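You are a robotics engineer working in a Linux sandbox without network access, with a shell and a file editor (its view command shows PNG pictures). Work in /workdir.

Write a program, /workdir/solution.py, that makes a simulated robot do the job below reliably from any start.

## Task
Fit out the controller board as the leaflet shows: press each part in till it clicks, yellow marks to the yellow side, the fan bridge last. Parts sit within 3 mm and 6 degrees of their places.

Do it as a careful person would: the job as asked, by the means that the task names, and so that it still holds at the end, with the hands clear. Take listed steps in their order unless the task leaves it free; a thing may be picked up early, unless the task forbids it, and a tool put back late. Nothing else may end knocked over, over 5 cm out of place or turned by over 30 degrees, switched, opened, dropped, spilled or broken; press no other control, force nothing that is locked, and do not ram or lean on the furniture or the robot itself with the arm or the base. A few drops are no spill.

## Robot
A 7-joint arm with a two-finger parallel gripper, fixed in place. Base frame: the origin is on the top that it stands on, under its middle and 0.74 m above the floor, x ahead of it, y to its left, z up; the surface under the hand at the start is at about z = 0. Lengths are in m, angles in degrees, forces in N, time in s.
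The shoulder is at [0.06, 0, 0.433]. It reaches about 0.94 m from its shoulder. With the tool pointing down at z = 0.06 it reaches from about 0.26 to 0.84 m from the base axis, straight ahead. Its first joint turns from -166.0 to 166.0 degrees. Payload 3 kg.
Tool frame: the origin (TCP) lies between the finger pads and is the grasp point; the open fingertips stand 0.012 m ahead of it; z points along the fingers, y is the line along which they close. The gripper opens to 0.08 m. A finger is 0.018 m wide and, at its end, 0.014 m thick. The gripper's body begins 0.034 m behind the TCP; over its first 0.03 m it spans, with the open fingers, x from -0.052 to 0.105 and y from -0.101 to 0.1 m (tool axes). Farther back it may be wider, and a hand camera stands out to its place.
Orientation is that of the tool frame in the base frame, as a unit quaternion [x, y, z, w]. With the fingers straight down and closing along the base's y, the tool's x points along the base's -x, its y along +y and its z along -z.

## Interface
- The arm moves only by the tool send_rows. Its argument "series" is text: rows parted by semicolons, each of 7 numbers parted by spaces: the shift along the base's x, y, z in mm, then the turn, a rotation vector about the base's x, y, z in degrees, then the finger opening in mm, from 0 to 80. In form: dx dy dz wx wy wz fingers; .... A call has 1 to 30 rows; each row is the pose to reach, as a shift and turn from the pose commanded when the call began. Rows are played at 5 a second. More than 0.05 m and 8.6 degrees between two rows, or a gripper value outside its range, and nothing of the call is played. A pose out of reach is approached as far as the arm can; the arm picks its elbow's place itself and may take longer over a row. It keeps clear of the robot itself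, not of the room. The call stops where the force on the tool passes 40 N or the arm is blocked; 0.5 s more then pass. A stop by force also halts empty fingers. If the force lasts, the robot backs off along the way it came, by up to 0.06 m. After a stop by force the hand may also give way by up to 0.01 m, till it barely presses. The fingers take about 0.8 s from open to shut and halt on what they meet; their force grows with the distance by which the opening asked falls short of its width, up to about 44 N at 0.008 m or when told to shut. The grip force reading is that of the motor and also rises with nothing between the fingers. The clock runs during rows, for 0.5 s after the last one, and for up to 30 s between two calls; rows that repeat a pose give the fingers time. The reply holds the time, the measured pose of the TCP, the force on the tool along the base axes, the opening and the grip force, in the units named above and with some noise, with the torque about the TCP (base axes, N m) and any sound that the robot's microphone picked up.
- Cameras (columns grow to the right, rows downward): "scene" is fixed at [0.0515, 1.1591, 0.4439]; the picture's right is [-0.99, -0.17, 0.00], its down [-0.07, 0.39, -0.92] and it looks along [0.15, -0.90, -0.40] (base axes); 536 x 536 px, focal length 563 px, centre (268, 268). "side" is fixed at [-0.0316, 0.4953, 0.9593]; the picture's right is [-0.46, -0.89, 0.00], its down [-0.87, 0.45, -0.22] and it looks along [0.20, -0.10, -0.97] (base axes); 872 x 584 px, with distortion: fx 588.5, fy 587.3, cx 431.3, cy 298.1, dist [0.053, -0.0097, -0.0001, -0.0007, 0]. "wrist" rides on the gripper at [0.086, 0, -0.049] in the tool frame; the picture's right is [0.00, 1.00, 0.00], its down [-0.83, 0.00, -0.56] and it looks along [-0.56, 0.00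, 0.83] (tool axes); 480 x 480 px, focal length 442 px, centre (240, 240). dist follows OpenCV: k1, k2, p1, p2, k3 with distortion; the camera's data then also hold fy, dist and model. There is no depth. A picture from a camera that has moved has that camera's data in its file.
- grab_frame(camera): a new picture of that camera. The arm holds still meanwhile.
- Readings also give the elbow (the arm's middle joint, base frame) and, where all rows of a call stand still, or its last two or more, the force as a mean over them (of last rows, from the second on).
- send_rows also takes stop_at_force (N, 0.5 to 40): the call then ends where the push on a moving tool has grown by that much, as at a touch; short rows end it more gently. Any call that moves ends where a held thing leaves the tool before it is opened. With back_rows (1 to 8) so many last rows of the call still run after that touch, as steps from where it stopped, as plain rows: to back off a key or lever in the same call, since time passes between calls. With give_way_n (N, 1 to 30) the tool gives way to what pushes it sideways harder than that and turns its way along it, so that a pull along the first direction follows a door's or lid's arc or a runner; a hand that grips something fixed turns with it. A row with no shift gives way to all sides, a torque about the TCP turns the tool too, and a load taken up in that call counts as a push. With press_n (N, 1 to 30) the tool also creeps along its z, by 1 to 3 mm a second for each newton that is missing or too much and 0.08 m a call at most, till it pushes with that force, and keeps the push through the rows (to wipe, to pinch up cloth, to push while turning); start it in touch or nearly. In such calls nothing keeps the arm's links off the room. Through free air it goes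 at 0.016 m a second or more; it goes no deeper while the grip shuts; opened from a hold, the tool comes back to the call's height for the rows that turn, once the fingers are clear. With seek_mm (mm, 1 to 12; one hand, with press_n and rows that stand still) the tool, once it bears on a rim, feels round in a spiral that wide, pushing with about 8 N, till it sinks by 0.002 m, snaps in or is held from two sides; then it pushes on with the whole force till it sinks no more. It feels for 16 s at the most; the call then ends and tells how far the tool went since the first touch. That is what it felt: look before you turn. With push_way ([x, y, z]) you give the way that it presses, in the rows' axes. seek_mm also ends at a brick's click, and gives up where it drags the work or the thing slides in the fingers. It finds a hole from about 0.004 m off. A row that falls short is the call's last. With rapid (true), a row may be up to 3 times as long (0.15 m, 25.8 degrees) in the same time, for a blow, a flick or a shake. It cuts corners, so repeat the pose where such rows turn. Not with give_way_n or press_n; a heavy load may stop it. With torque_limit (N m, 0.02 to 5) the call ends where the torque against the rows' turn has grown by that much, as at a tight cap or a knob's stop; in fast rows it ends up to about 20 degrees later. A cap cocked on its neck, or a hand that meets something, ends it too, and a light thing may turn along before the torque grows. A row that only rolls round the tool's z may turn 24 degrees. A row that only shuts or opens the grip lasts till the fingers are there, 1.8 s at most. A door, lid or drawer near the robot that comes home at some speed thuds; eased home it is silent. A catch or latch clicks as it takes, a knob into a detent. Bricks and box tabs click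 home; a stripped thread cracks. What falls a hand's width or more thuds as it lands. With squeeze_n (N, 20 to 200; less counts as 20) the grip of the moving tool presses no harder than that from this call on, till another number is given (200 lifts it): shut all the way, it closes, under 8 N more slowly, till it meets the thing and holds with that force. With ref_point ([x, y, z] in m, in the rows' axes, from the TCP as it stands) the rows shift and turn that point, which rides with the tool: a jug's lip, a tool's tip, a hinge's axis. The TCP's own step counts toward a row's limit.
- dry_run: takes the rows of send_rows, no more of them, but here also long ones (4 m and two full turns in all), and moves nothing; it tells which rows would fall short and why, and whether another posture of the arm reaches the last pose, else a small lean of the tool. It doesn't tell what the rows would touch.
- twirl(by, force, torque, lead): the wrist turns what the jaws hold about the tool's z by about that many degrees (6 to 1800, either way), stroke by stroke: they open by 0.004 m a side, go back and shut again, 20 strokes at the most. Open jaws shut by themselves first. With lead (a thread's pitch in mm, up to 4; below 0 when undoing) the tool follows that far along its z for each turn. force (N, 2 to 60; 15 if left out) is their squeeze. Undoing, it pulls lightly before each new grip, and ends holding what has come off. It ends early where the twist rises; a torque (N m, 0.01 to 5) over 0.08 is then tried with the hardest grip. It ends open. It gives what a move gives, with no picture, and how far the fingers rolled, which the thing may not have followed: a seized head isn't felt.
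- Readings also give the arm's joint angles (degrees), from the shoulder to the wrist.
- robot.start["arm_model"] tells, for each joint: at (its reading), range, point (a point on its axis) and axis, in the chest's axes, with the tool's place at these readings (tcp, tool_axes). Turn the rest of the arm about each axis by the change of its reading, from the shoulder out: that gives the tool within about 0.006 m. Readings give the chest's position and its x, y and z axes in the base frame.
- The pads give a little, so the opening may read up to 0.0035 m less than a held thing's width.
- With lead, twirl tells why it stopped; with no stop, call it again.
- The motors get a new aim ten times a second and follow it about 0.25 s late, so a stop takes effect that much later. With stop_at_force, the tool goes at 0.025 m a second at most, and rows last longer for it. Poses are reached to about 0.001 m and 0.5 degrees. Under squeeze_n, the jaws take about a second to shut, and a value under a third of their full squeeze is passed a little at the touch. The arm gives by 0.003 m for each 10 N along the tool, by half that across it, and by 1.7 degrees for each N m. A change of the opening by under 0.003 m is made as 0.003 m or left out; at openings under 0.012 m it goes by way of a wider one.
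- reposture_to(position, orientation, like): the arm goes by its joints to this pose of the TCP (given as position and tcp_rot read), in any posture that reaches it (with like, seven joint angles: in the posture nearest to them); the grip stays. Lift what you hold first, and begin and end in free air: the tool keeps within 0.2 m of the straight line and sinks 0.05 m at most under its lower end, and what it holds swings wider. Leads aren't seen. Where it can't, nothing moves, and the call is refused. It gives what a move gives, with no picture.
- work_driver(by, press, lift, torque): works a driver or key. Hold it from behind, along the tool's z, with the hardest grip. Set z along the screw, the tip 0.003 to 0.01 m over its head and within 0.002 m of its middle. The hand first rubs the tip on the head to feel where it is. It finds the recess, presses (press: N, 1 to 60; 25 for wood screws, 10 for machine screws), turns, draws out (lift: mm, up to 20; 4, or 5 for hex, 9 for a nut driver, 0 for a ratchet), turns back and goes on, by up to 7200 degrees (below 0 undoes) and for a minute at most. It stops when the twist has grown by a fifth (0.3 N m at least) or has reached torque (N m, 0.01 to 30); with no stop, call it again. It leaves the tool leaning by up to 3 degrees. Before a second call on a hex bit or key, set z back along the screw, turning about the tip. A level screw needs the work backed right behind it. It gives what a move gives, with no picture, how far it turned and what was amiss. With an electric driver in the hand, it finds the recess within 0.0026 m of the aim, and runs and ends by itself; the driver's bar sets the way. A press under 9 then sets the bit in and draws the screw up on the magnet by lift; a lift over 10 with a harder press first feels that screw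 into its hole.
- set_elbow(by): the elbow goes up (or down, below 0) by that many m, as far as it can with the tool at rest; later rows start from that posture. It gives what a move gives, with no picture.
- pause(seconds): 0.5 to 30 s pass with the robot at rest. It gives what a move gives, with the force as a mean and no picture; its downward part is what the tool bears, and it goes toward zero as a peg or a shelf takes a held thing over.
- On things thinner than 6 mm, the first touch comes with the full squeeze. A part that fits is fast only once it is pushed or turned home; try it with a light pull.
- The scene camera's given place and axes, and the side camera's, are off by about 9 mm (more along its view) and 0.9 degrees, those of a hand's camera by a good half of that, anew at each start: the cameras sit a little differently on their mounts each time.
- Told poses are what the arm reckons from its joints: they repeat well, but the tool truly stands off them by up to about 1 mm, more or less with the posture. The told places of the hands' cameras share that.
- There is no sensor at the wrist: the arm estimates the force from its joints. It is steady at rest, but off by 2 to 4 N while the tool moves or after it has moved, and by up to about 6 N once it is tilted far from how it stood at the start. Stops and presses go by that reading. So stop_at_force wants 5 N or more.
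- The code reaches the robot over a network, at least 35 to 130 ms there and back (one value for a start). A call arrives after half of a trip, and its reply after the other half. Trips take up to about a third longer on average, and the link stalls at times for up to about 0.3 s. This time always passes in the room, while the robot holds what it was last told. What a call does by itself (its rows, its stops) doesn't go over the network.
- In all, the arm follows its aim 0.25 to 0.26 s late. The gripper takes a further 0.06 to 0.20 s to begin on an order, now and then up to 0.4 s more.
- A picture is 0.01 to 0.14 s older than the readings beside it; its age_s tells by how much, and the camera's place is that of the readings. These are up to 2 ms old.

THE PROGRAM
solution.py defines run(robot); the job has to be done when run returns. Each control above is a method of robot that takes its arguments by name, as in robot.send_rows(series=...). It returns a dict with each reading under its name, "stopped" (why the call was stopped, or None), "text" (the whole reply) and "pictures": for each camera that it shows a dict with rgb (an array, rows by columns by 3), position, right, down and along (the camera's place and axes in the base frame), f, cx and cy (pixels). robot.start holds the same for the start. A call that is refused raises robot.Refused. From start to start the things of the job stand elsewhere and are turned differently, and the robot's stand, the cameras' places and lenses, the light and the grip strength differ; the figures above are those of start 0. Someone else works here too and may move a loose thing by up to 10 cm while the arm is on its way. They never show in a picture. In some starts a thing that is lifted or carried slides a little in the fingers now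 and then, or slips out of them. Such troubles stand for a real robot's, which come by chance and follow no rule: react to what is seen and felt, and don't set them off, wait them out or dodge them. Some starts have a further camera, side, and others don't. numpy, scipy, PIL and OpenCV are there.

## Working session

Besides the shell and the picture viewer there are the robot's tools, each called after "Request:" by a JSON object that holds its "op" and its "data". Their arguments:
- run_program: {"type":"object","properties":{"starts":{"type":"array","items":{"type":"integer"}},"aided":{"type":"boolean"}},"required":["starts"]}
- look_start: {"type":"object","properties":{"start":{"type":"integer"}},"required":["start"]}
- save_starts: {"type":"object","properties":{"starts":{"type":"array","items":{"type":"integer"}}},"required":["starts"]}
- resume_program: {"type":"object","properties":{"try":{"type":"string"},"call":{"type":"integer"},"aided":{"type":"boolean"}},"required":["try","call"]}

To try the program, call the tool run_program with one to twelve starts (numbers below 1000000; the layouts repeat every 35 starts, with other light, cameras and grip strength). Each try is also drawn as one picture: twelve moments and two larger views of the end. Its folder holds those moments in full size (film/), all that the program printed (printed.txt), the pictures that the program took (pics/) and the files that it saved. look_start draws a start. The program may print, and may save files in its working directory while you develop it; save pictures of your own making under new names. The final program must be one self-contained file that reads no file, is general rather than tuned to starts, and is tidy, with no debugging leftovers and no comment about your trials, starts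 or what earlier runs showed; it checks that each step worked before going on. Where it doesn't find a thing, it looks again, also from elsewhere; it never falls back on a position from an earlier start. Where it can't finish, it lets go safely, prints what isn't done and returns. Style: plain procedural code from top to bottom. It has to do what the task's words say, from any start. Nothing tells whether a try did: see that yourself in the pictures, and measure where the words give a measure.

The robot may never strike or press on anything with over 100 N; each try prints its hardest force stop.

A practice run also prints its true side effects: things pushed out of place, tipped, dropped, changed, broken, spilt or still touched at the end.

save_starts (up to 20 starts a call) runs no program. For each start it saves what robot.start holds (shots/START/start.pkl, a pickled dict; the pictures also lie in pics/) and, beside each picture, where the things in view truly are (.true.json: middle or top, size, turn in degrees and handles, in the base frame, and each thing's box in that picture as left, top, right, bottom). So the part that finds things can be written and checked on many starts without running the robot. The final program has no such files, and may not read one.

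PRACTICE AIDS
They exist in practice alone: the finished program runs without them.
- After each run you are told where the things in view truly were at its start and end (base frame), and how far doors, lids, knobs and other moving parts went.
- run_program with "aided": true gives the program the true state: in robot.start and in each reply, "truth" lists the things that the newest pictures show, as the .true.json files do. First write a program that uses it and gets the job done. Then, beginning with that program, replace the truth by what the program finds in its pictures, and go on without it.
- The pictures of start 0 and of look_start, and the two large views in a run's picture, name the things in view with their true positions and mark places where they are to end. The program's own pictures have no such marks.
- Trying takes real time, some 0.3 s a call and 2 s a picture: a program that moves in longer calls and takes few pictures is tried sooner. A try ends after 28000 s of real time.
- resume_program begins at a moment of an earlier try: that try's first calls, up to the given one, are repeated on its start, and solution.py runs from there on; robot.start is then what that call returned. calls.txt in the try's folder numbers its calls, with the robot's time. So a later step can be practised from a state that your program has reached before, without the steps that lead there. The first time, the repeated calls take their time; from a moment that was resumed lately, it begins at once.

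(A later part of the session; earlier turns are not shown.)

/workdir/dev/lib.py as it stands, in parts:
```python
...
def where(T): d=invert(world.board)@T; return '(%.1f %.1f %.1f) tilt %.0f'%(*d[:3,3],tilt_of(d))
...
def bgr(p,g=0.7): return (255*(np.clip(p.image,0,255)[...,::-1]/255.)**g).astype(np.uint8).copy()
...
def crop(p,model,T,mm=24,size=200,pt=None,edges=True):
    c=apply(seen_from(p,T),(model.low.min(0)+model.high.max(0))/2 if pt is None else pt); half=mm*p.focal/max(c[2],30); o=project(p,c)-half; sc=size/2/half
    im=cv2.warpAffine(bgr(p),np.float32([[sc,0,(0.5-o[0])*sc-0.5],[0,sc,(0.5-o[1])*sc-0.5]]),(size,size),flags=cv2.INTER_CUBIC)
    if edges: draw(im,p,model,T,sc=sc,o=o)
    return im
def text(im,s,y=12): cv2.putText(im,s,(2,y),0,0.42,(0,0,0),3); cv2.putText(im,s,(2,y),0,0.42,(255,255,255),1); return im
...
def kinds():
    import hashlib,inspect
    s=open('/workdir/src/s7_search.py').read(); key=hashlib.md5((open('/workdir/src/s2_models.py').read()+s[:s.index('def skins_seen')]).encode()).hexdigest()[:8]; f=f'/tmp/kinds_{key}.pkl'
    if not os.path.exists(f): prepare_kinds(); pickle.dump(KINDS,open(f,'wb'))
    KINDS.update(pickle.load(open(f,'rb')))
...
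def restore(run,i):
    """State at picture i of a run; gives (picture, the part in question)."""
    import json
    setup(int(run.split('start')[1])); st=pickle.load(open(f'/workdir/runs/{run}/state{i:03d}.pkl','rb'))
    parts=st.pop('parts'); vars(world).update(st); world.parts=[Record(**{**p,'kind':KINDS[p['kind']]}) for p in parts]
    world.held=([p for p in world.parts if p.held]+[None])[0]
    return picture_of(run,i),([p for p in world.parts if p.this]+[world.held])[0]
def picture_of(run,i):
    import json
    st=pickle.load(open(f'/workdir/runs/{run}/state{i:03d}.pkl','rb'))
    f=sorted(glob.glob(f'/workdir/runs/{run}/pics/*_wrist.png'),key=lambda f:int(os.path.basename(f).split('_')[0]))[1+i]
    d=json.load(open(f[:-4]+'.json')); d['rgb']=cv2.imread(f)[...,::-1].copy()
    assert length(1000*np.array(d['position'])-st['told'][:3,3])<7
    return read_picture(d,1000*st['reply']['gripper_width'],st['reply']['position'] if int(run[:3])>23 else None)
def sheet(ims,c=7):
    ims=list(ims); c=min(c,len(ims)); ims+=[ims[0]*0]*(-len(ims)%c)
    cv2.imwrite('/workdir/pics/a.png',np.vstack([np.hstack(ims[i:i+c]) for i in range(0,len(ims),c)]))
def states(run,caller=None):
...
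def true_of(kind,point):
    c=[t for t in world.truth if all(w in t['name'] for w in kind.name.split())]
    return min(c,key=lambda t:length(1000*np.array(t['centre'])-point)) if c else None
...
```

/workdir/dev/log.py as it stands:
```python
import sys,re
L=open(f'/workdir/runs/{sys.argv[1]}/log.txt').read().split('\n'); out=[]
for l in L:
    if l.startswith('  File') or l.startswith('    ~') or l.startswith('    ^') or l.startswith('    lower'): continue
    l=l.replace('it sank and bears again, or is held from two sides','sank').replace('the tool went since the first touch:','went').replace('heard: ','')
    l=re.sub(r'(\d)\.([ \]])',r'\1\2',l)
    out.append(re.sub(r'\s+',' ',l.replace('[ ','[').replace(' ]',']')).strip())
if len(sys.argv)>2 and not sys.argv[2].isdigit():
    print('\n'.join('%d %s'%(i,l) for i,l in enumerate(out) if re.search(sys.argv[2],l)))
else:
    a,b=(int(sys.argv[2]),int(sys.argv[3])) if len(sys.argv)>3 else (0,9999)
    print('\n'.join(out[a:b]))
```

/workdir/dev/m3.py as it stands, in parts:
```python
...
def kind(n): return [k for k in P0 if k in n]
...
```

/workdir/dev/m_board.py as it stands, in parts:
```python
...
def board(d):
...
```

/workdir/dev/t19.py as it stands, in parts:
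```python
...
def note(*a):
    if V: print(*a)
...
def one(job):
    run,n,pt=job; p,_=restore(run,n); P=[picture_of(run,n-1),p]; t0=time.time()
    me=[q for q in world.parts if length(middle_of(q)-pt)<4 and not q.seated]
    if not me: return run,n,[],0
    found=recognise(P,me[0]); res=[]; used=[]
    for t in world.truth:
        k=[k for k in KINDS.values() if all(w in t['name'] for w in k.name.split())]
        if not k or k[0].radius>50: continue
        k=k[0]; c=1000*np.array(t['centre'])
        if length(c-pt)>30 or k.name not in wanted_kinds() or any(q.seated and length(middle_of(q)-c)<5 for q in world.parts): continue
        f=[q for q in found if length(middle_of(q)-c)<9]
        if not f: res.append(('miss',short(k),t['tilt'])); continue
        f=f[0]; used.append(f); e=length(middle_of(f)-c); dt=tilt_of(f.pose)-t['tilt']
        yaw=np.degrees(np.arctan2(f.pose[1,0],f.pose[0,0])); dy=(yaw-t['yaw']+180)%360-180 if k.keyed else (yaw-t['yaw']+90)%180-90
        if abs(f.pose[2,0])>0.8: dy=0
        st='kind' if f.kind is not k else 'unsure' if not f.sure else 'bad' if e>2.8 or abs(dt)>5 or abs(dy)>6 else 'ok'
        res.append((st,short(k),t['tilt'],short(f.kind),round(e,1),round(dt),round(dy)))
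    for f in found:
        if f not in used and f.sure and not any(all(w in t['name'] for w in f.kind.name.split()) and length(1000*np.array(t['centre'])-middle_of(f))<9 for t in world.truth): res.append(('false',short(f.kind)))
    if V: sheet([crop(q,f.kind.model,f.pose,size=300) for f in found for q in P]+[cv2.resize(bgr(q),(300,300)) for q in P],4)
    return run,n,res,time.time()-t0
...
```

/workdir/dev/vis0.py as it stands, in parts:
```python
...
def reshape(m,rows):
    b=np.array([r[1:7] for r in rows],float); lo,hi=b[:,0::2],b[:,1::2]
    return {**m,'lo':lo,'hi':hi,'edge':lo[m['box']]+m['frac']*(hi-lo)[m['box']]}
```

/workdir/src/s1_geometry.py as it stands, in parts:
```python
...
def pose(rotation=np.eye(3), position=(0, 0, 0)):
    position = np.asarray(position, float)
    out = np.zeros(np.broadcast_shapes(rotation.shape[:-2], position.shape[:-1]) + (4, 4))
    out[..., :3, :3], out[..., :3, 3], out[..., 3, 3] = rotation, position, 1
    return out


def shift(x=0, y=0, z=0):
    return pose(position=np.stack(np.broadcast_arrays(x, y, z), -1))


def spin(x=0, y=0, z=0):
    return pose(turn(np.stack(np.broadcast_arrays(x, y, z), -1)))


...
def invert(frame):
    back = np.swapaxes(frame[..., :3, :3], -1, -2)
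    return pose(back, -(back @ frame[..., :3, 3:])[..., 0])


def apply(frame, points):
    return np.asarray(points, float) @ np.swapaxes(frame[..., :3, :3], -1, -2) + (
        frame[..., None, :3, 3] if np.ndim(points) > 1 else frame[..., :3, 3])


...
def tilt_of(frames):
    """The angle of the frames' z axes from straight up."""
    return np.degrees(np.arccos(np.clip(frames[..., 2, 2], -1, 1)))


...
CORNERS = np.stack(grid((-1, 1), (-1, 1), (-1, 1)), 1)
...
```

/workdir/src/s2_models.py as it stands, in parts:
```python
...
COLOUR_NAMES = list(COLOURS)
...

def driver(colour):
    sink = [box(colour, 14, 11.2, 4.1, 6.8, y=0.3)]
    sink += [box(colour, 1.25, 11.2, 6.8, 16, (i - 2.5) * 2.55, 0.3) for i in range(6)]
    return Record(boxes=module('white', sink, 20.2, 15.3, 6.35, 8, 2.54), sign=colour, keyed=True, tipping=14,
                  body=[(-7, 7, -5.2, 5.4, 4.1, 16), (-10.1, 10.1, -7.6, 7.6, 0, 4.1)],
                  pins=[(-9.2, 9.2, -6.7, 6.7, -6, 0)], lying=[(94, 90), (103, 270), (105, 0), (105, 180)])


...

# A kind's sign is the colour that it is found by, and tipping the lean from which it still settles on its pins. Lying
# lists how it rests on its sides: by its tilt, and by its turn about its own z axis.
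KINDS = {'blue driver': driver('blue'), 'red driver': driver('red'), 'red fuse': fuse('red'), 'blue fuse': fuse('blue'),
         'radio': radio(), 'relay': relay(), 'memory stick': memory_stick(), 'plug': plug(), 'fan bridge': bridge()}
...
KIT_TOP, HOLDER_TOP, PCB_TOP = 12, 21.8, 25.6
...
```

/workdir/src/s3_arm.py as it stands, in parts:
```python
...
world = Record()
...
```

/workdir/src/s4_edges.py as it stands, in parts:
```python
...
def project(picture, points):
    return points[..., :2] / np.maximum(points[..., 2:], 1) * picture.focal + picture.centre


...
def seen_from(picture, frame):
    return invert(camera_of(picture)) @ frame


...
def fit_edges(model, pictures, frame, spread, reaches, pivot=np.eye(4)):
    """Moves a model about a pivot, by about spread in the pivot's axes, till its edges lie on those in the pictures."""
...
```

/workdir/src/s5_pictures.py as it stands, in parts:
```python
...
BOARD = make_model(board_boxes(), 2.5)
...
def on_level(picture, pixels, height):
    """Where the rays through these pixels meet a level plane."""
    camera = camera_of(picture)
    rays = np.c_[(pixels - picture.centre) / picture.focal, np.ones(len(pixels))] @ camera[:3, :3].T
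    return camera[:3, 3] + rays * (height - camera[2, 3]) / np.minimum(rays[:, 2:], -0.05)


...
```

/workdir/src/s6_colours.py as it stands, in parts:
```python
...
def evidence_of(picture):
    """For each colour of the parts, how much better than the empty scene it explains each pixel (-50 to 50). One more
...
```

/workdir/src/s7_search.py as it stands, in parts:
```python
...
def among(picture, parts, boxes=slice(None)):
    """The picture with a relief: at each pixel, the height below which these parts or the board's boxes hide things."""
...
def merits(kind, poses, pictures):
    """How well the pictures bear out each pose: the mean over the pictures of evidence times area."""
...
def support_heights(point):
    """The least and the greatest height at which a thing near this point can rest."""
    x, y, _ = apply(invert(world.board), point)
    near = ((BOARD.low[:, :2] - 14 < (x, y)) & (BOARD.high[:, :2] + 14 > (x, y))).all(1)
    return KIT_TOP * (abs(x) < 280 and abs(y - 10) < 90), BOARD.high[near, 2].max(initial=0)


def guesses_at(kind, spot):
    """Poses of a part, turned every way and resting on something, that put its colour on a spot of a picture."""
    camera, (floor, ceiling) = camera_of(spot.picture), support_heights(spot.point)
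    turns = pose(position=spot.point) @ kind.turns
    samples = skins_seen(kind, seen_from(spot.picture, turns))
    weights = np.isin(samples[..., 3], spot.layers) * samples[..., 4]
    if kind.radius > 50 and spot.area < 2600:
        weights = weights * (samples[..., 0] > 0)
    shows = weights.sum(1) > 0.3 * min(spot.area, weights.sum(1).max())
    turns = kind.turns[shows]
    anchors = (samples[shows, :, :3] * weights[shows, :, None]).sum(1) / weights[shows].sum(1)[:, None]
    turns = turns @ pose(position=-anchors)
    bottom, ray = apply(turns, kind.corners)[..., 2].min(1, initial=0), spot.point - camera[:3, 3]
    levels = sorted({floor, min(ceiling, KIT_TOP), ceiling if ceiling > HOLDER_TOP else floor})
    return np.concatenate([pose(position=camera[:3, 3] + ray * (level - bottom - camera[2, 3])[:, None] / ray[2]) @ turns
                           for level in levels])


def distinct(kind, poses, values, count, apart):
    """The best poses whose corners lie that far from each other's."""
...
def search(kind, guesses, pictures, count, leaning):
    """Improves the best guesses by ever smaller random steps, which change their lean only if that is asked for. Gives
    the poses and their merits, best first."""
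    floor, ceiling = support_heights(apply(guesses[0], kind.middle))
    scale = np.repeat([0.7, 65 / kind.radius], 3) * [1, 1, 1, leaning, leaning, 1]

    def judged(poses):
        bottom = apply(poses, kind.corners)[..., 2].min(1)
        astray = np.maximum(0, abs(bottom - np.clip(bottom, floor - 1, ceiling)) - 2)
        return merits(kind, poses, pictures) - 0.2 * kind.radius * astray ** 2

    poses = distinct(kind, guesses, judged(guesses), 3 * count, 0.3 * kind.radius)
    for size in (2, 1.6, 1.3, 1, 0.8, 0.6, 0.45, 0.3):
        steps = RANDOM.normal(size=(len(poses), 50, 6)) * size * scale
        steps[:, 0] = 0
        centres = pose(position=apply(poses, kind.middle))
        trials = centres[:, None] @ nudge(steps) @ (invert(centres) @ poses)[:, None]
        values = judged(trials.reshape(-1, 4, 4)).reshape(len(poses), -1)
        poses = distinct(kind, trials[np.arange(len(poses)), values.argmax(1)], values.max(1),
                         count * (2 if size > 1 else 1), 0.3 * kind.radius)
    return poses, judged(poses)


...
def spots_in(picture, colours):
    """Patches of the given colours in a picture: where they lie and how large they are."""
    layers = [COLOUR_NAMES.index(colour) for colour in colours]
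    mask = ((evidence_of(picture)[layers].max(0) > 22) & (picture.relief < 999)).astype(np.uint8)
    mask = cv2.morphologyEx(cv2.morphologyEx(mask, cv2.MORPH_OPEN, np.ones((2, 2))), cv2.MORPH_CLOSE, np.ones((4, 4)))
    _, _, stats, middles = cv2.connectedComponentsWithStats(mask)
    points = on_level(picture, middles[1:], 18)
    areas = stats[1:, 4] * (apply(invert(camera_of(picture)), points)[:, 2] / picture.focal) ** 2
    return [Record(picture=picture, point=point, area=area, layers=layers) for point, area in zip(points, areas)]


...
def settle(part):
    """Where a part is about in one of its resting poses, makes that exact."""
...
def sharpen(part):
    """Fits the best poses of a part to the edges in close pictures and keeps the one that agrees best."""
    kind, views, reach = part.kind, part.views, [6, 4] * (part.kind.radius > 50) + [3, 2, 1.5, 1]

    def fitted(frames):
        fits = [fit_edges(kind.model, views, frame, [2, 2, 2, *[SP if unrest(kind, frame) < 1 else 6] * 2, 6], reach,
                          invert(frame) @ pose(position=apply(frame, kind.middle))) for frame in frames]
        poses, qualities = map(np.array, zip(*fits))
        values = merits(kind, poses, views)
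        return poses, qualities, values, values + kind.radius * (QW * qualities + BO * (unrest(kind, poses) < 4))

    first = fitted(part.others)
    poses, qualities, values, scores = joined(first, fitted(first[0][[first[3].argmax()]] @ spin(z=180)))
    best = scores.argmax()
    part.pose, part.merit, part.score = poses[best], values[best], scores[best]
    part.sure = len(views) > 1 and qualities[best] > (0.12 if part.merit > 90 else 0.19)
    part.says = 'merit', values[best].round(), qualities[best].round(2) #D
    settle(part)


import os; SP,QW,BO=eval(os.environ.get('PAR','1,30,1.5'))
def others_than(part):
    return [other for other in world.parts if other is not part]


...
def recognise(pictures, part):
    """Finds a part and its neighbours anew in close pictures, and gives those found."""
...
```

```bash
cd /workdir; python - <<'E'
s=open('src/s7_search.py').read()
s=s.replace("""    return KIT_TOP * (abs(x) < 280 and abs(y - 10) < 90), BOARD.high[near, 2].max(initial=0)
""","""    floor = PCB_TOP if abs(x) < 95 and abs(y) < 58 else KIT_TOP * (abs(x) < 280 and abs(y - 10) < 90)
    return floor, BOARD.high[near, 2].max(initial=0)
""")
s=s.replace("""    levels = sorted({floor, min(ceiling, KIT_TOP), ceiling if ceiling > HOLDER_TOP else floor})
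""","""    levels = sorted({floor, max(floor, min(ceiling, KIT_TOP)), ceiling if ceiling > HOLDER_TOP else floor})
""")
s=s.replace("""    points = on_level(picture, middles[1:], 18)
""","""    low, high = on_level(picture, middles[1:], 18), on_level(picture, middles[1:], 38)
    points = np.where((abs(apply(invert(world.board), high)[:, :2]) < (108, 70)).all(1, keepdims=True), high, low)
""")
open('src/s7_search.py','w').write(s)
E
cd dev; export OMP_NUM_THREADS=1 OPENBLAS_NUM_THREADS=1; python t19.py 025_start13:18  -v; sed -i '/#X$/d' ../src/s7_search.py;  time python t19.py 025
```

```text
   cand blue driver (-45.9 33.8 43.1) tilt 135 merit 66.0 0.2 191.57875124853848
   cand blue fuse (-60.2 34.5 27.1) tilt 90 merit 21.0 0.12 89.58945376382968
  seen blue driver (-45.9 33.8 43.1) tilt 135 merit 66.0 0.2 
025_start13:18 ok bdr 140 bdr 1.2 -5 0
Counter({'ok': 1}) 1.7s each
025_start13:11 bad bdr 103 bdr 3.3 -9 180
025_start13:18 bad bdr 140 bdr 2.3 -14 0
025_start2:44 bad re 0 re 3.7 0 -1
025_start2:48 bad bdr 180 bdr 1.6 -15 1
025_start2:52 bad bdr 105 bdr 3.8 0 0
025_start2:56 bad bdr 19 bdr 1.2 5 0
025_start2:74 bad re 0 re 3.7 0 0
025_start2:100 false rfu
025_start2:103 false rfu
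025_start2:106 false rfu
025_start2:109 false rfu
025_start2:112 false rfu
Counter({'ok': 109, 'bad': 7, 'false': 5}) 1.7s each
real	1m51.806s
user	3m11.149s
sys	0m7.520s
```

```bash
cd /workdir; python - <<'E'
s=open('src/s7_search.py').read()
s=s.replace("""    best = scores.argmax()
""","""    best = scores.argmax()
    note('    hyp', kind.name, values.round(), qualities.round(2), tilt_of(poses).round(), poses[:, 2, 1].round(), scores.round()) #X
""")
open('src/s7_search.py','w').write(s)
s=open('dev/t19.py').read()
s=s.replace("    found=recognise(P,me[0])","    lib.RANDOM=np.random.default_rng(n+int(os.environ.get('SEED',0))); found=recognise(P,me[0])")
open('dev/t19.py','w').write(s)
E
cd dev; export OMP_NUM_THREADS=1 OPENBLAS_NUM_THREADS=1; for s in 0 1 2; do SEED=$s python t19.py 025_start13:11 025_start2:48 025_start2:52  -v | grep -v "fuse\|radio\|relay"; done
```

```text
    hyp blue driver [152. 108. 140. 130. 132. 140.] [0.16 0.18 0.12 0.12 0.25 0.22] [ 91.  82. 105. 105.  94.  97.] [ 0. -1. -0. -0. -1.  1.] [227. 193. 222. 208. 275. 246.]
    hyp blue driver [158. 147. 148.] [0.17 0.15 0.16] [91. 91. 92.] [ 0.  1. -0.] [237. 217. 223.]
  seen blue driver (-179.5 -97.1 19.4) tilt 94 merit 132.0 0.25 
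    hyp red driver [139.  71. -32.] [0.24 0.15 0.24] [176. 165. 176.] [ 0. -0. -0.] [279. 142.  81.]
  seen blue driver (-157.5 -110.0 16.1) tilt 180 merit 139.0 0.24 
    hyp blue driver [266. 247. 207. 237. 158. 143.] [0.21 0.24 0.21 0.24 0.2  0.21] [104. 105. 102. 106. 105. 105.] [ 0.  0. -0.  0.  0. -0.] [392. 387. 306. 374. 278. 265.]
    hyp blue driver [273. 216. 154.] [0.24 0.21 0.21] [106. 105. 106.] [ 0.  0. -0.] [410. 339. 276.]
  seen blue driver (-160.9 -81.6 23.0) tilt 105 merit 273.0 0.24 
025_start13:11 bad bdr 103 bdr 1.1 -9 179
025_start2:48 ok bdr 180 bdr 0.9 0 0
025_start2:52 ok bdr 105 bdr 1.7 0 0
Counter({'ok': 2, 'bad': 1}) 2.2s each
    hyp blue driver [143. 168. 138. 136. 131. 141.] [0.17 0.13 0.12 0.14 0.25 0.22] [ 94. 103. 105. 105.  94.  97.] [ 0.  0. -0. -0. -1.  1.] [224. 228. 220. 228. 274. 248.]
    hyp blue driver [175. 147. 122.] [0.13 0.15 0.13] [ 99.  91. 100.] [ 0.  1. -0.] [237. 217. 185.]
  seen blue driver (-179.5 -97.1 19.4) tilt 94 merit 131.0 0.25 
    hyp red driver [141.  71. -40.] [0.26 0.15 0.24] [177. 165. 174.] [ 0. -0. -0.] [286. 142.  73.]
  seen blue driver (-157.2 -109.4 16.1) tilt 180 merit 141.0 0.26 
    hyp blue driver [271. 253. 215. 240. 158. 138.] [0.24 0.24 0.22 0.24 0.21 0.21] [105. 105. 108. 106. 105. 106.] [ 0.  0. -0.  0. -0. -0.] [411. 391. 345. 377. 281. 261.]
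    hyp blue driver [248. 216. 152.] [0.23 0.21 0.21] [105. 105. 105.] [ 0.  0. -0.] [383. 339. 275.]
  seen blue driver (-161.0 -81.8 23.0) tilt 105 merit 271.0 0.24 
025_start13:11 bad bdr 103 bdr 1.1 -9 179
025_start2:48 ok bdr 180 bdr 0.3 0 1
025_start2:52 ok bdr 105 bdr 1.8 0 0
Counter({'ok': 2, 'bad': 1}) 2.2s each
    hyp blue driver [141. 189. 142. 138. 132. 141.] [0.15 0.17 0.15 0.14 0.25 0.22] [ 93.  92. 105. 105.  94.  97.] [ 0.  0.  0. -0. -1.  1.] [215. 271. 236. 229. 275. 248.]
    hyp blue driver [122. 147. 112.] [0.12 0.15 0.14] [83. 91. 91.] [ 0.  1. -1.] [180. 217. 178.]
  seen blue driver (-179.5 -97.1 19.4) tilt 94 merit 132.0 0.25 
    hyp red driver [122.  71. -29.] [0.2  0.15 0.22] [174. 165. 175.] [ 0. -0. -0.] [215. 142.  75.]
  seen blue driver (-157.3 -110.0 16.1) tilt 180 merit 122.0 0.2 
    hyp blue driver [253. 249. 154. 134. 154.] [0.24 0.24 0.21 0.18 0.21] [105. 105. 105. 105. 105.] [ 0.  0. -0. -0. -0.] [392. 387. 278. 245. 277.]
    hyp blue driver [267. 216. 150.] [0.24 0.21 0.21] [105. 105. 105.] [ 0.  0. -0.] [405. 339. 273.]
  seen blue driver (-161.1 -81.7 23.0) tilt 105 merit 267.0 0.24 
025_start13:11 bad bdr 103 bdr 1.1 -9 179
025_start2:48 ok bdr 180 bdr 0.8 0 4
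025_start2:52 ok bdr 105 bdr 1.7 0 0
Counter({'ok': 2, 'bad': 1}) 2.2s each
```

```bash
cd /workdir/dev; export OMP_NUM_THREADS=1 OPENBLAS_NUM_THREADS=1; python t19.py 025_start13:11 -v >/dev/null;  python - <<'E'
from lib import *
kinds(); run='025_start13'; p,_=restore(run,11); P=[picture_of(run,10),p]
top=cv2.imread('/workdir/pics/a.png'); k=KINDS['blue driver']; T=world.board@shift(-179.5,-97.1,19.4); ims=[]
for q in P:
    ev=evidence_of(q); c=project(q,apply(seen_from(q,T),[0,0,0])).astype(int); sl=np.s_[c[1]-60:c[1]+60,c[0]-60:c[0]+60]
    ims.append(cv2.resize(bgr(q)[sl],(200,200)))
    for n in ('blue','gold','yellow','white','black'): ims.append(text(cv2.cvtColor(cv2.resize((ev[COLOUR_NAMES.index(n)][sl].astype(int)*2+127).astype(np.uint8),(200,200)),8),n))
sheet(ims,6); cv2.imwrite('/workdir/pics/a.png',np.vstack([top[:300],cv2.imread('/workdir/pics/a.png')]))
E
```

```text
(no output)
```

View /workdir/pics/a.png

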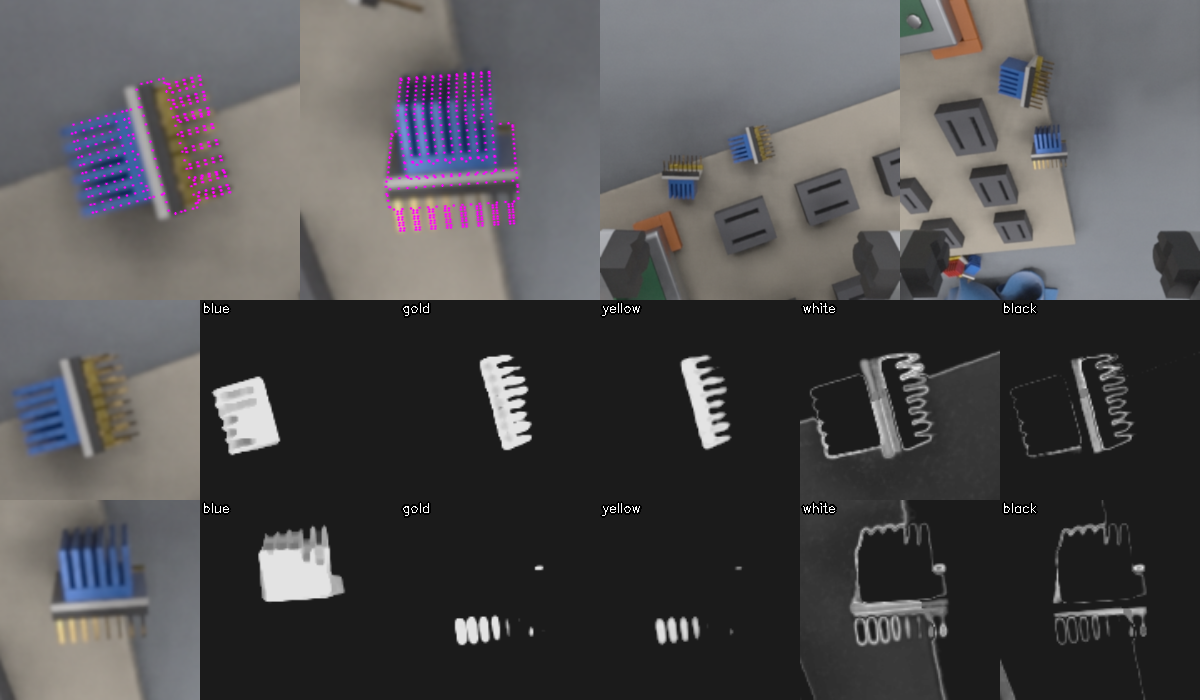

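```bash
cd /workdir; python - <<'E'
s=open('src/s7_search.py').read()
s=s.replace("""    poses = distinct(kind, guesses, judged(guesses), 3 * count, 0.3 * kind.radius)
""","""    guesses = guesses[np.argsort(-judged(guesses))[:400]]
    guesses = (pose(position=2 * np.r_[[(0, 0, 0)], CORNERS])[:, None] @ guesses).reshape(-1, 4, 4)
    poses = distinct(kind, guesses, judged(guesses), 4 * count, 0.4 * kind.radius)
""")
open('src/s7_search.py','w').write(s)
E
cd dev; export OMP_NUM_THREADS=1 OPENBLAS_NUM_THREADS=1; for s in 0 1; do SEED=$s python t19.py 025_start13:11 -v | grep -v "fuse\|radio\|relay"; done; python - <<'E'
from lib import *
kinds(); run='025_start13'; p,_=restore(run,11); P=[picture_of(run,10),p]; k=KINDS['blue driver']
V=[among(q,[]) for q in P]
t=true_of(k,apply(world.board,(-179,-97,19))); print(t, apply(invert(world.board),1000*np.array(t['centre'])))
T=pose(position=1000*np.array(t['centre']))@spin(z=t['yaw'])@spin(x=103)@pose(position=-k.middle); print(T[2], merits(k,T[None],V))
F,q=fit_edges(k.model,V,T,[2,2,2,1,1,6],[3,2,1.5,1],invert(T)@pose(position=apply(T,k.middle))); print(where(F),q,merits(k,F[None],V))
sheet([crop(q,k.model,X,size=300) for X in (T,F) for q in P],4)
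E
```

```text
    hyp blue driver [227. 229. 186. 136. 134. 105.] [0.28 0.28 0.13 0.13 0.18 0.25] [103. 104.  87. 105. 105. 103.] [ 1.  1.  0. -0.  0. -1.] [383. 385. 248. 221. 244. 225.]
    hyp blue driver [157. 147. 122.] [0.15 0.15 0.13] [93. 91. 92.] [ 0.  1. -0.] [229. 217. 185.]
    hyp blue driver [-1.  3. -4.  0. -1. -3.] [0.07 0.1  0.09 0.09 0.05 0.1 ] [ 10.   0. 105.  67. 105.   0.] [ 0. -0.  0.  0. -0. -0.] [33. 72. 63. 45. 48. 69.]
    hyp red driver [  3.   7.  -1. -10.   1.   4.] [0.11 0.11 0.06 0.07 0.06 0.1 ] [ 70.   0. 105. 105.   6.   0.] [ 0.  0. -0.  0. -0.  0.] [54. 83. 52. 48. 32. 76.]
  seen blue driver (-178.9 -97.2 20.2) tilt 103 merit 229.0 0.28 
025_start13:11 ok bdr 103 bdr 0.7 0 0
Counter({'ok': 1}) 5.6s each
    hyp blue driver [227. 191. 161. 129. 145. 106.] [0.28 0.19 0.17 0.13 0.17 0.25] [103. 102.  93. 105. 105. 103.] [ 1.  1.  0. -0. -0. -1.] [384. 279. 243. 214. 247. 226.]
    hyp blue driver [189. 147. 127.] [0.14 0.15 0.14] [ 99.  91. 101.] [ 0.  1. -0.] [254. 217. 192.]
    hyp blue driver [3. 2. 4. 4. 3. 3.] [0.12 0.06 0.07 0.07 0.11 0.11] [ 98. 105.   7. 105.   0.   0.] [ 0. -0. -0. -0.  0.  0.] [59. 53. 36. 60. 79. 77.]
  seen blue driver (-178.8 -97.2 20.2) tilt 103 merit 227.0 0.28 
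025_start13:11 ok bdr 103 bdr 0.6 0 0
Counter({'ok': 1}) 5.4s each
{'name': 'blue stepper driver', 'centre': [0.142, 0.644, 0.019], 'size': [0.02, 0.015, 0.022], 'yaw': -4.0, 'tilt': 103, 'foot_top_z': [0.009, 0.029]} [-173.61  -97.76   18.51]
[ 0.    0.97 -0.22 20.12] [200.49]
(-178.8 -97.2 19.8) tilt 103 0.2801730508427406 [226.08]
```

View /workdir/pics/a.png

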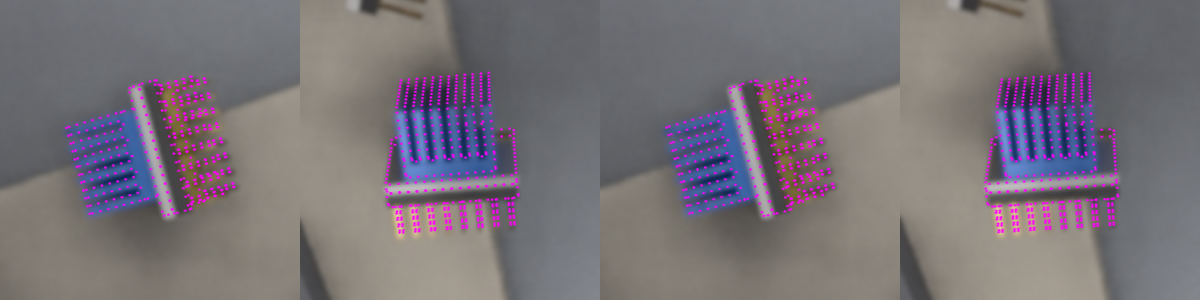

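```bash
cd /workdir/dev; export OMP_NUM_THREADS=1 OPENBLAS_NUM_THREADS=1; sed -i '/#X$/d' ../src/s7_search.py; python t19.py 025 024 | grep -v "false rfu\|re 0 re 3"; PAR=0.3,45,2.5 python t19.py 025 024| grep -v "false rfu\|re 0 re 3"
```

```text
Traceback (most recent call last):
  File "/workdir/dev/t19.py", line 42, in <module>
    elif a[0]!='-': jobs+=[j for r in runs(a) for j in pairs(r)]
                                                       ~~~~~^^^
  File "/workdir/dev/t19.py", line 9, in pairs
    S=dict(states(run)); out=[]
  File "/workdir/dev/lib.py", line 64, in states
    st=pickle.load(open(f,'rb'))
EOFError: Ran out of input
Traceback (most recent call last):
  File "/workdir/dev/t19.py", line 42, in <module>
    elif a[0]!='-': jobs+=[j for r in runs(a) for j in pairs(r)]
                                                       ~~~~~^^^
  File "/workdir/dev/t19.py", line 9, in pairs
    S=dict(states(run)); out=[]
  File "/workdir/dev/lib.py", line 64, in states
    st=pickle.load(open(f,'rb'))
EOFError: Ran out of input
```

```bash
cd /workdir/dev; export OMP_NUM_THREADS=1 OPENBLAS_NUM_THREADS=1; python t19.py 025 | grep -v "false rfu\|re 0 re 3"; PAR=0.3,45,2.5 python t19.py 025 | grep -v "false rfu\|re 0 re 3"
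```

```text
025_start13:18 bad bdr 140 bdr 1.3 -6 -1
025_start2:38 bad rdr 92 rdr 2.5 11 -1
025_start2:69 bad rdr 20 rdr 1.3 7 0
Counter({'ok': 111, 'false': 6, 'bad': 5}) 2.2s each
025_start13:18 bad bdr 140 bdr 1.3 -6 -1
025_start2:38 bad rdr 92 rdr 2.6 11 -1
025_start2:69 bad rdr 20 rdr 1.9 -20 -1
Counter({'ok': 111, 'false': 6, 'bad': 5}) 2.2s each
```

```bash
cd /workdir; sed -i 's/\*\[SP if unrest(kind, frame) < 1 else 6\]/*[1 if unrest(kind, frame) < 1 else 6]/; s/(QW \* qualities + BO \* /(30 * qualities + 1.5 * /; /^import os; SP/,+2d' src/s7_search.py; grep -n -A22 "^def sharpen" src/s7_search.py; for r in 025_start0 025_start13 025_start2; do python dev/log.py $r | grep -A14 "fuse seat" | grep "^plan\|sought\|touch\|pressed\|went\|in hand\|board"| grep -A7 "fuse seat" | cut -c1-130; done | head -70
```

```text
265:def sharpen(part):
266-    """Fits the best poses of a part to the edges in close pictures and keeps the one that agrees best."""
267-    kind, views, reach = part.kind, part.views, [6, 4] * (part.kind.radius > 50) + [3, 2, 1.5, 1]
268-
269-    def fitted(frames):
270-        fits = [fit_edges(kind.model, views, frame, [2, 2, 2, *[1 if unrest(kind, frame) < 1 else 6] * 2, 6], reach,
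271-                          invert(frame) @ pose(position=apply(frame, kind.middle))) for frame in frames]
272-        poses, qualities = map(np.array, zip(*fits))
273-        values = merits(kind, poses, views)
274-        return poses, qualities, values, values + kind.radius * (30 * qualities + 1.5 * (unrest(kind, poses) < 4))
275-
276-    first = fitted(part.others)
277-    poses, qualities, values, scores = joined(first, fitted(first[0][[first[3].argmax()]] @ spin(z=180)))
278-    best = scores.argmax()
279-    part.pose, part.merit, part.score = poses[best], values[best], scores[best]
280-    part.sure = len(views) > 1 and qualities[best] > (0.12 if part.merit > 90 else 0.19)
281-    part.says = 'merit', values[best].round(), qualities[best].round(2) #D
282-    settle(part)
283-
284-
285-
286-
287-def wanted_kinds():
plan red fuse seat w19 o29 c17.5 pick +57 place -33 at (-70.0 -8.0 34.6) tilt 0 t=412 [p49 t48]
in hand [0.1 0.4 -0.4] [-0.2 1.3 0.1] [389 370 380 327 287] [0.41 0.38 0.42 0.33 0.27] [p51 t49]
board [-0.1 -0.3 0.2] [-0.1 -0.1 -0.1] q 0.39
> in row 10: sank went [0.0006, 0.0005, -0.0028] [2 -3 -2]
sought to [0.3 -0.5 2.8] of 6.6 clicks 0 width 17.6
touch at 3.8
pressed to 0.2 1
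plan blue fuse lay w19 o29 c18.0 pick +0 place +0 at (-282.0 -83.0 14.5) tilt 90 t=469 [p53 t53]
plan blue fuse seat w19 o29 c17.0 pick +57 place -33 at (-28.0 -8.0 34.6) tilt 0 t=499 [p56 t56]
in hand [0.2 0.2 -0.4] [-0.1 1.9 -0] [162 159 150 147 103] [0.34 0.34 0.33 0.32 0.26] [p58 t57]
board [0 -0.1 0.1] [-0 -0.2 -0.1] q 0.34
> in row 10: sank went [0.0007, 0.0003, -0.0021] [1 -4 0]
sought to [0.2 -0.5 3.2] of 6.6 clicks 0 width 17.9
touch at 4.3
pressed to 0.7 1
plan radio seat w20 o30 c5.5 pick +0 place +0 at (68.0 -10.0 34.6) tilt 0 t=551 [p60 t61]
plan red fuse seat w19 o29 c16.9 pick +57 place -33 at (-70.0 -8.0 34.6) tilt 0 t=703 [p88 t90]
in hand [0 0.3 -0.4] [-0.1 1.5 -0] [314 302 271 252 285] [0.29 0.23 0.19 0.16 0.19] [p90 t91]
board [1 0.2 0.3] [0 -0.1 -0] q 0.24
> in row 10: sank went [0.0012, -0.0005, -0.003] [-0 -0 3]
sought to [-0.5 0.8 3.1] of 6.6 clicks 0 width 18.1
touch at 3.8
pressed to 0.1 1
plan blue fuse lay w19 o29 c18.8 pick -19 place +30 at (279.1 69.2 21.5) tilt 90 t=763 [p90 t93]
--
plan blue fuse seat w5 o15 c10.4 pick +57 place -33 at (-28.0 -8.0 34.6) tilt 0 t=802 [p96 t99]
in hand [-0.1 0.1 -0.1] [-0 0.3 0] [29 26 18 19 4] [0.06 0.07 0.07 0.05 0.06] [p98 t100]
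board [-0.5 -0.1 0.4] [-0.1 0.1 -0] q 0.24
> in row 10: sank went [0.0006, 0.0003, -0.0019] [-2 1 2]
sought to [-0 -0.1 3.9] of 6.6 clicks 0 width 4.2
touch at 4.6
pressed to 0.2 1
plan radio seat w20 o30 c5.0 pick +0 place +0 at (68.0 -10.0 34.6) tilt 0 t=859 [p98 t102]
plan red fuse seat w5 o15 c10.0 pick +31 place -30 at (-70.0 -8.0 34.6) tilt 0 t=661 [p94 t70]
plan red fuse seat w5 o15 c11.1 pick -34 place +24 at (-70.0 -8.0 34.6) tilt 0 t=679 [p97 t73]
plan red fuse seat w5 o15 c9.6 pick -30 place +21 at (-70.0 -8.0 34.6) tilt 0 t=695 [p100 t76]
plan red fuse seat w5 o21 c8.1 pick +14 place +0 at (-70.0 -8.0 34.6) tilt 0 t=714 [p103 t79]
plan red fuse seat w5 o21 c8.0 pick -13 place +0 at (-70.0 -8.0 34.6) tilt 0 t=732 [p106 t82]
plan red fuse seat w5 o19 c15.3 pick +29 place -39 at (-70.0 -8.0 34.6) tilt 0 t=755 [p109 t85]
plan red fuse lay w27 o37 c16.2 pick +0 place +0 at (-150.0 -82.9 14.5) tilt 90 t=777 [p112 t88]
plan red fuse seat w19 o29 c16.9 pick +57 place -33 at (-70.0 -8.0 34.6) tilt 0 t=814 [p115 t91]
in hand [-2.5 0.4 -0.1] [-0 16.1 -0.1] [291 312 311 291 300] [0.25 0.27 0.25 0.24 0.25] [p117 t92]
board [-0.2 1.4 -0.1] [-0 0 0] q 0.27
in hand [-0.5 0 0.6] [0.1 -0.4 -0.1] [409 419 415 412 390] [0.27 0.28 0.28 0.27 0.24] [p118 t94]
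plan red fuse seat w19 o29 c20.1 pick +57 place -33 at (-70.0 -8.0 34.6) tilt 0 t=856 [p120 t97]
in hand [0.2 0.5 -0] [-0.2 1.1 0] [335 304 291 280 325] [0.35 0.25 0.22 0.24 0.31] [p122 t98]
board [0.9 -0.7 0.3] [-0.3 -0 0.1] q 0.26
> went [-0.0005, 0.0001, -0.0029] [4 6 -1]
sought to [0.3 0.6 2.1] of 6.6 clicks 0 width 18.0
touch at 4.1
pressed to -0.1 1
plan blue fuse lay w19 o32 c22.4 pick +1 place +0 at (-270.0 -83.0 14.5) tilt 90 t=916 [p122 t100]
--
plan blue fuse seat w19 o29 c16.9 pick +57 place -33 at (-28.0 -8.0 34.6) tilt 0 t=949 [p126 t104]
in hand [0 0.5 1.4] [-0.1 4.6 -0.1] [91 174 163 167 89] [0.19 0.32 0.31 0.31 0.18] [p128 t105]
board [0.3 -1 0.1] [0.1 -0.1 0.1] q 0.24
> went [0.0063, -0.0005, -0.0046] [-5 -1 9]
sought to [0.9 -6.4 0.5] of 6.6 clicks 0 width 18.0
touch at -4.2
pressed to -4.2 0
plan blue fuse seat w19 o29 c25.9 pick +42 place -48 at (-28.0 -8.0 34.6) tilt 0 t=1105 [p139 t118]
plan blue fuse seat w19 o29 c35.9 pick +42 place -48 at (-28.0 -8.0 34.6) tilt 0 t=1147 [p142 t121]
plan blue fuse seat w19 o29 c45.9 pick +42 place -48 at (-28.0 -8.0 34.6) tilt 0 t=1186 [p145 t124]
plan blue fuse seat w19 o29 c23.6 pick -30 place +60 at (-28.0 -8.0 34.6) tilt 0 t=1223 [p148 t127]
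in hand [-0.4 -0 -0.9] [-0.1 -0.9 0.1] [29 105 93 95 97] [0.11 0.23 0.24 0.27 0.29] [p150 t128]
board [-0 -0 0.5] [0.1 -0.1 0.3] q 0.36
> in row 10: sank went [-0.002, 0.0002, -0.0034] [-0 -1 0]
sought to [-1 -1.8 2] of 6.6 clicks 0 width 17.6
touch at 3.2
pressed to -0.5 1
```

```bash
cd /workdir; python - <<'E'
s=open('src/s7_search.py').read()
s=s.replace("    settle(part)\n\n\n\n\ndef wanted_kinds","    settle(part)\n\n\ndef others_than(part):\n    return [other for other in world.parts if other is not part]\n\n\ndef wanted_kinds")
open('src/s7_search.py','w').write(s)
print(s.count('def others_than'))

s=open('src/s2_models.py').read()
print(s[s.index('def driver('):s.index('# A kind')])
E
```

```text
1
def driver(colour):
    sink = [box(colour, 14, 11.2, 4.1, 6.8, y=0.3)]
    sink += [box(colour, 1.25, 11.2, 6.8, 16, (i - 2.5) * 2.55, 0.3) for i in range(6)]
    return Record(boxes=module('white', sink, 20.2, 15.3, 6.35, 8, 2.54), sign=colour, keyed=True, tipping=14,
                  body=[(-7, 7, -5.2, 5.4, 4.1, 16), (-10.1, 10.1, -7.6, 7.6, 0, 4.1)],
                  pins=[(-9.2, 9.2, -6.7, 6.7, -6, 0)], lying=[(94, 90), (103, 270), (105, 0), (105, 180)])


def fuse(colour):
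    boxes = [box(colour, 18.8, 4.7, 0, 10.8), box(colour, 19, 5.4, 10.8, 12.7)]
    return Record(boxes=boxes + [box('metal', 5.2, 0.6, -6.6, 0, x) for x in (-4.65, 4.65)], sign=colour, keyed=False,
                  tipping=None, body=[(-9.5, 9.5, -2.5, 2.5, 0, 12.7)], pins=[(-7.3, 7.3, -0.3, 0.3, -6.6, 0)],
                  lying=FLAT)


def relay():
    blades = [box('gold', 4.9, 0.6, -7.2, 0, x, y) for x in (-4.8, 4.8) for y in (-4.5, 4.5)]
    return Record(boxes=[box('slate', 22.8, 15.5, 0, 21.9)] + blades, sign='slate', keyed=False, tipping=4,
                  body=[(-11.5, 11.5, -7.8, 7.8, 0, 22)], pins=[(-7.3, 7.3, -4.8, 4.8, -7.2, 0)], lying=FLAT)


def radio():
    return Record(boxes=module('navy', [box('metal', 19.6, 15.5, 4.1, 9.8, y=1)], 24.8, 21.8, 9.5, 10, 2.2),
                  sign='yellow', keyed=True, tipping=20, pins=[(-10.2, 10.2, -9.8, 9.8, -6, 0)], lying=FLAT,
                  body=[(-9.8, 9.8, -6.8, 8.8, 4.1, 9.8), (-12.4, 12.4, -10.9, 10.9, 0, 4.1)])


def plug():
    boxes = [box('green', 20.6, 13.1, 0, 13.9), box('green', 17.7, 5.7, -6.8, 0),
             box('yellow', 20, 2.7, 13.5, 14.2, y=-5.25)]
    for x in (-7.6, -2.5, 2.5, 7.6):
        boxes += [box('white', 3.2, 3.2, 13.8, 13.95, x, 0.8, False), box('black', 3.2, 0.1, 3.4, 6.6, x, -6.55, False)]
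    return Record(boxes=boxes, sign='green', keyed=True, tipping=4, body=[(-10.3, 10.3, -6.5, 6.5, 0, 14)],
                  pins=[(-8.9, 8.9, -2.9, 2.9, -6.8, 0)], lying=FLAT)


def memory_stick():
    boxes = [box('purple', 16.3, 7.6, 0, 26.7), box('metal', 12, 4.5, -8, 0),
             box('yellow', 12, 2.7, 17.1, 27.1, y=-2.75)]
    return Record(boxes=boxes, sign='purple', keyed=True, tipping=None, body=[(-8.4, 8.4, -4, 4, 0, 27)],
                  pins=[(-6, 6, -2.3, 2.3, -8, 0)], lying=FLAT)


def bridge():
    boxes = [box('black', 39.8, 39.8, 13, 23.5), box('orange', 41, 41, 9.2, 12.9, sharp=False)]
    for side in (-1, 1):
        boxes += [box('orange', 79, 17.9, 9.2, 13, side * 59.5), box('orange', 12, 12, 0, 9.2, side * 92, sharp=False),
                  box('orange', 5, 5, -8, 0, side * 92, sharp=False)]
    return Record(boxes=boxes, sign='orange', keyed=False, tipping=None, 
                  lying=[(50, 90), (50, 270), (106, 90), (106, 270)],
                  body=[(-20, 20, -20, 20, 13, 23.5), (-99, 99, -9, 9, 9, 13), (-13, 13, -23, 23, 9, 13),
                        (-19, 19, -19, 19, 9, 13), (-99, -85, -7, 7, 0, 9), (85, 99, -7, 7, 0, 9)],
                  pins=[(-95, -89, -3, 3, -8, 0), (89, 95, -3, 3, -8, 0)])
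```

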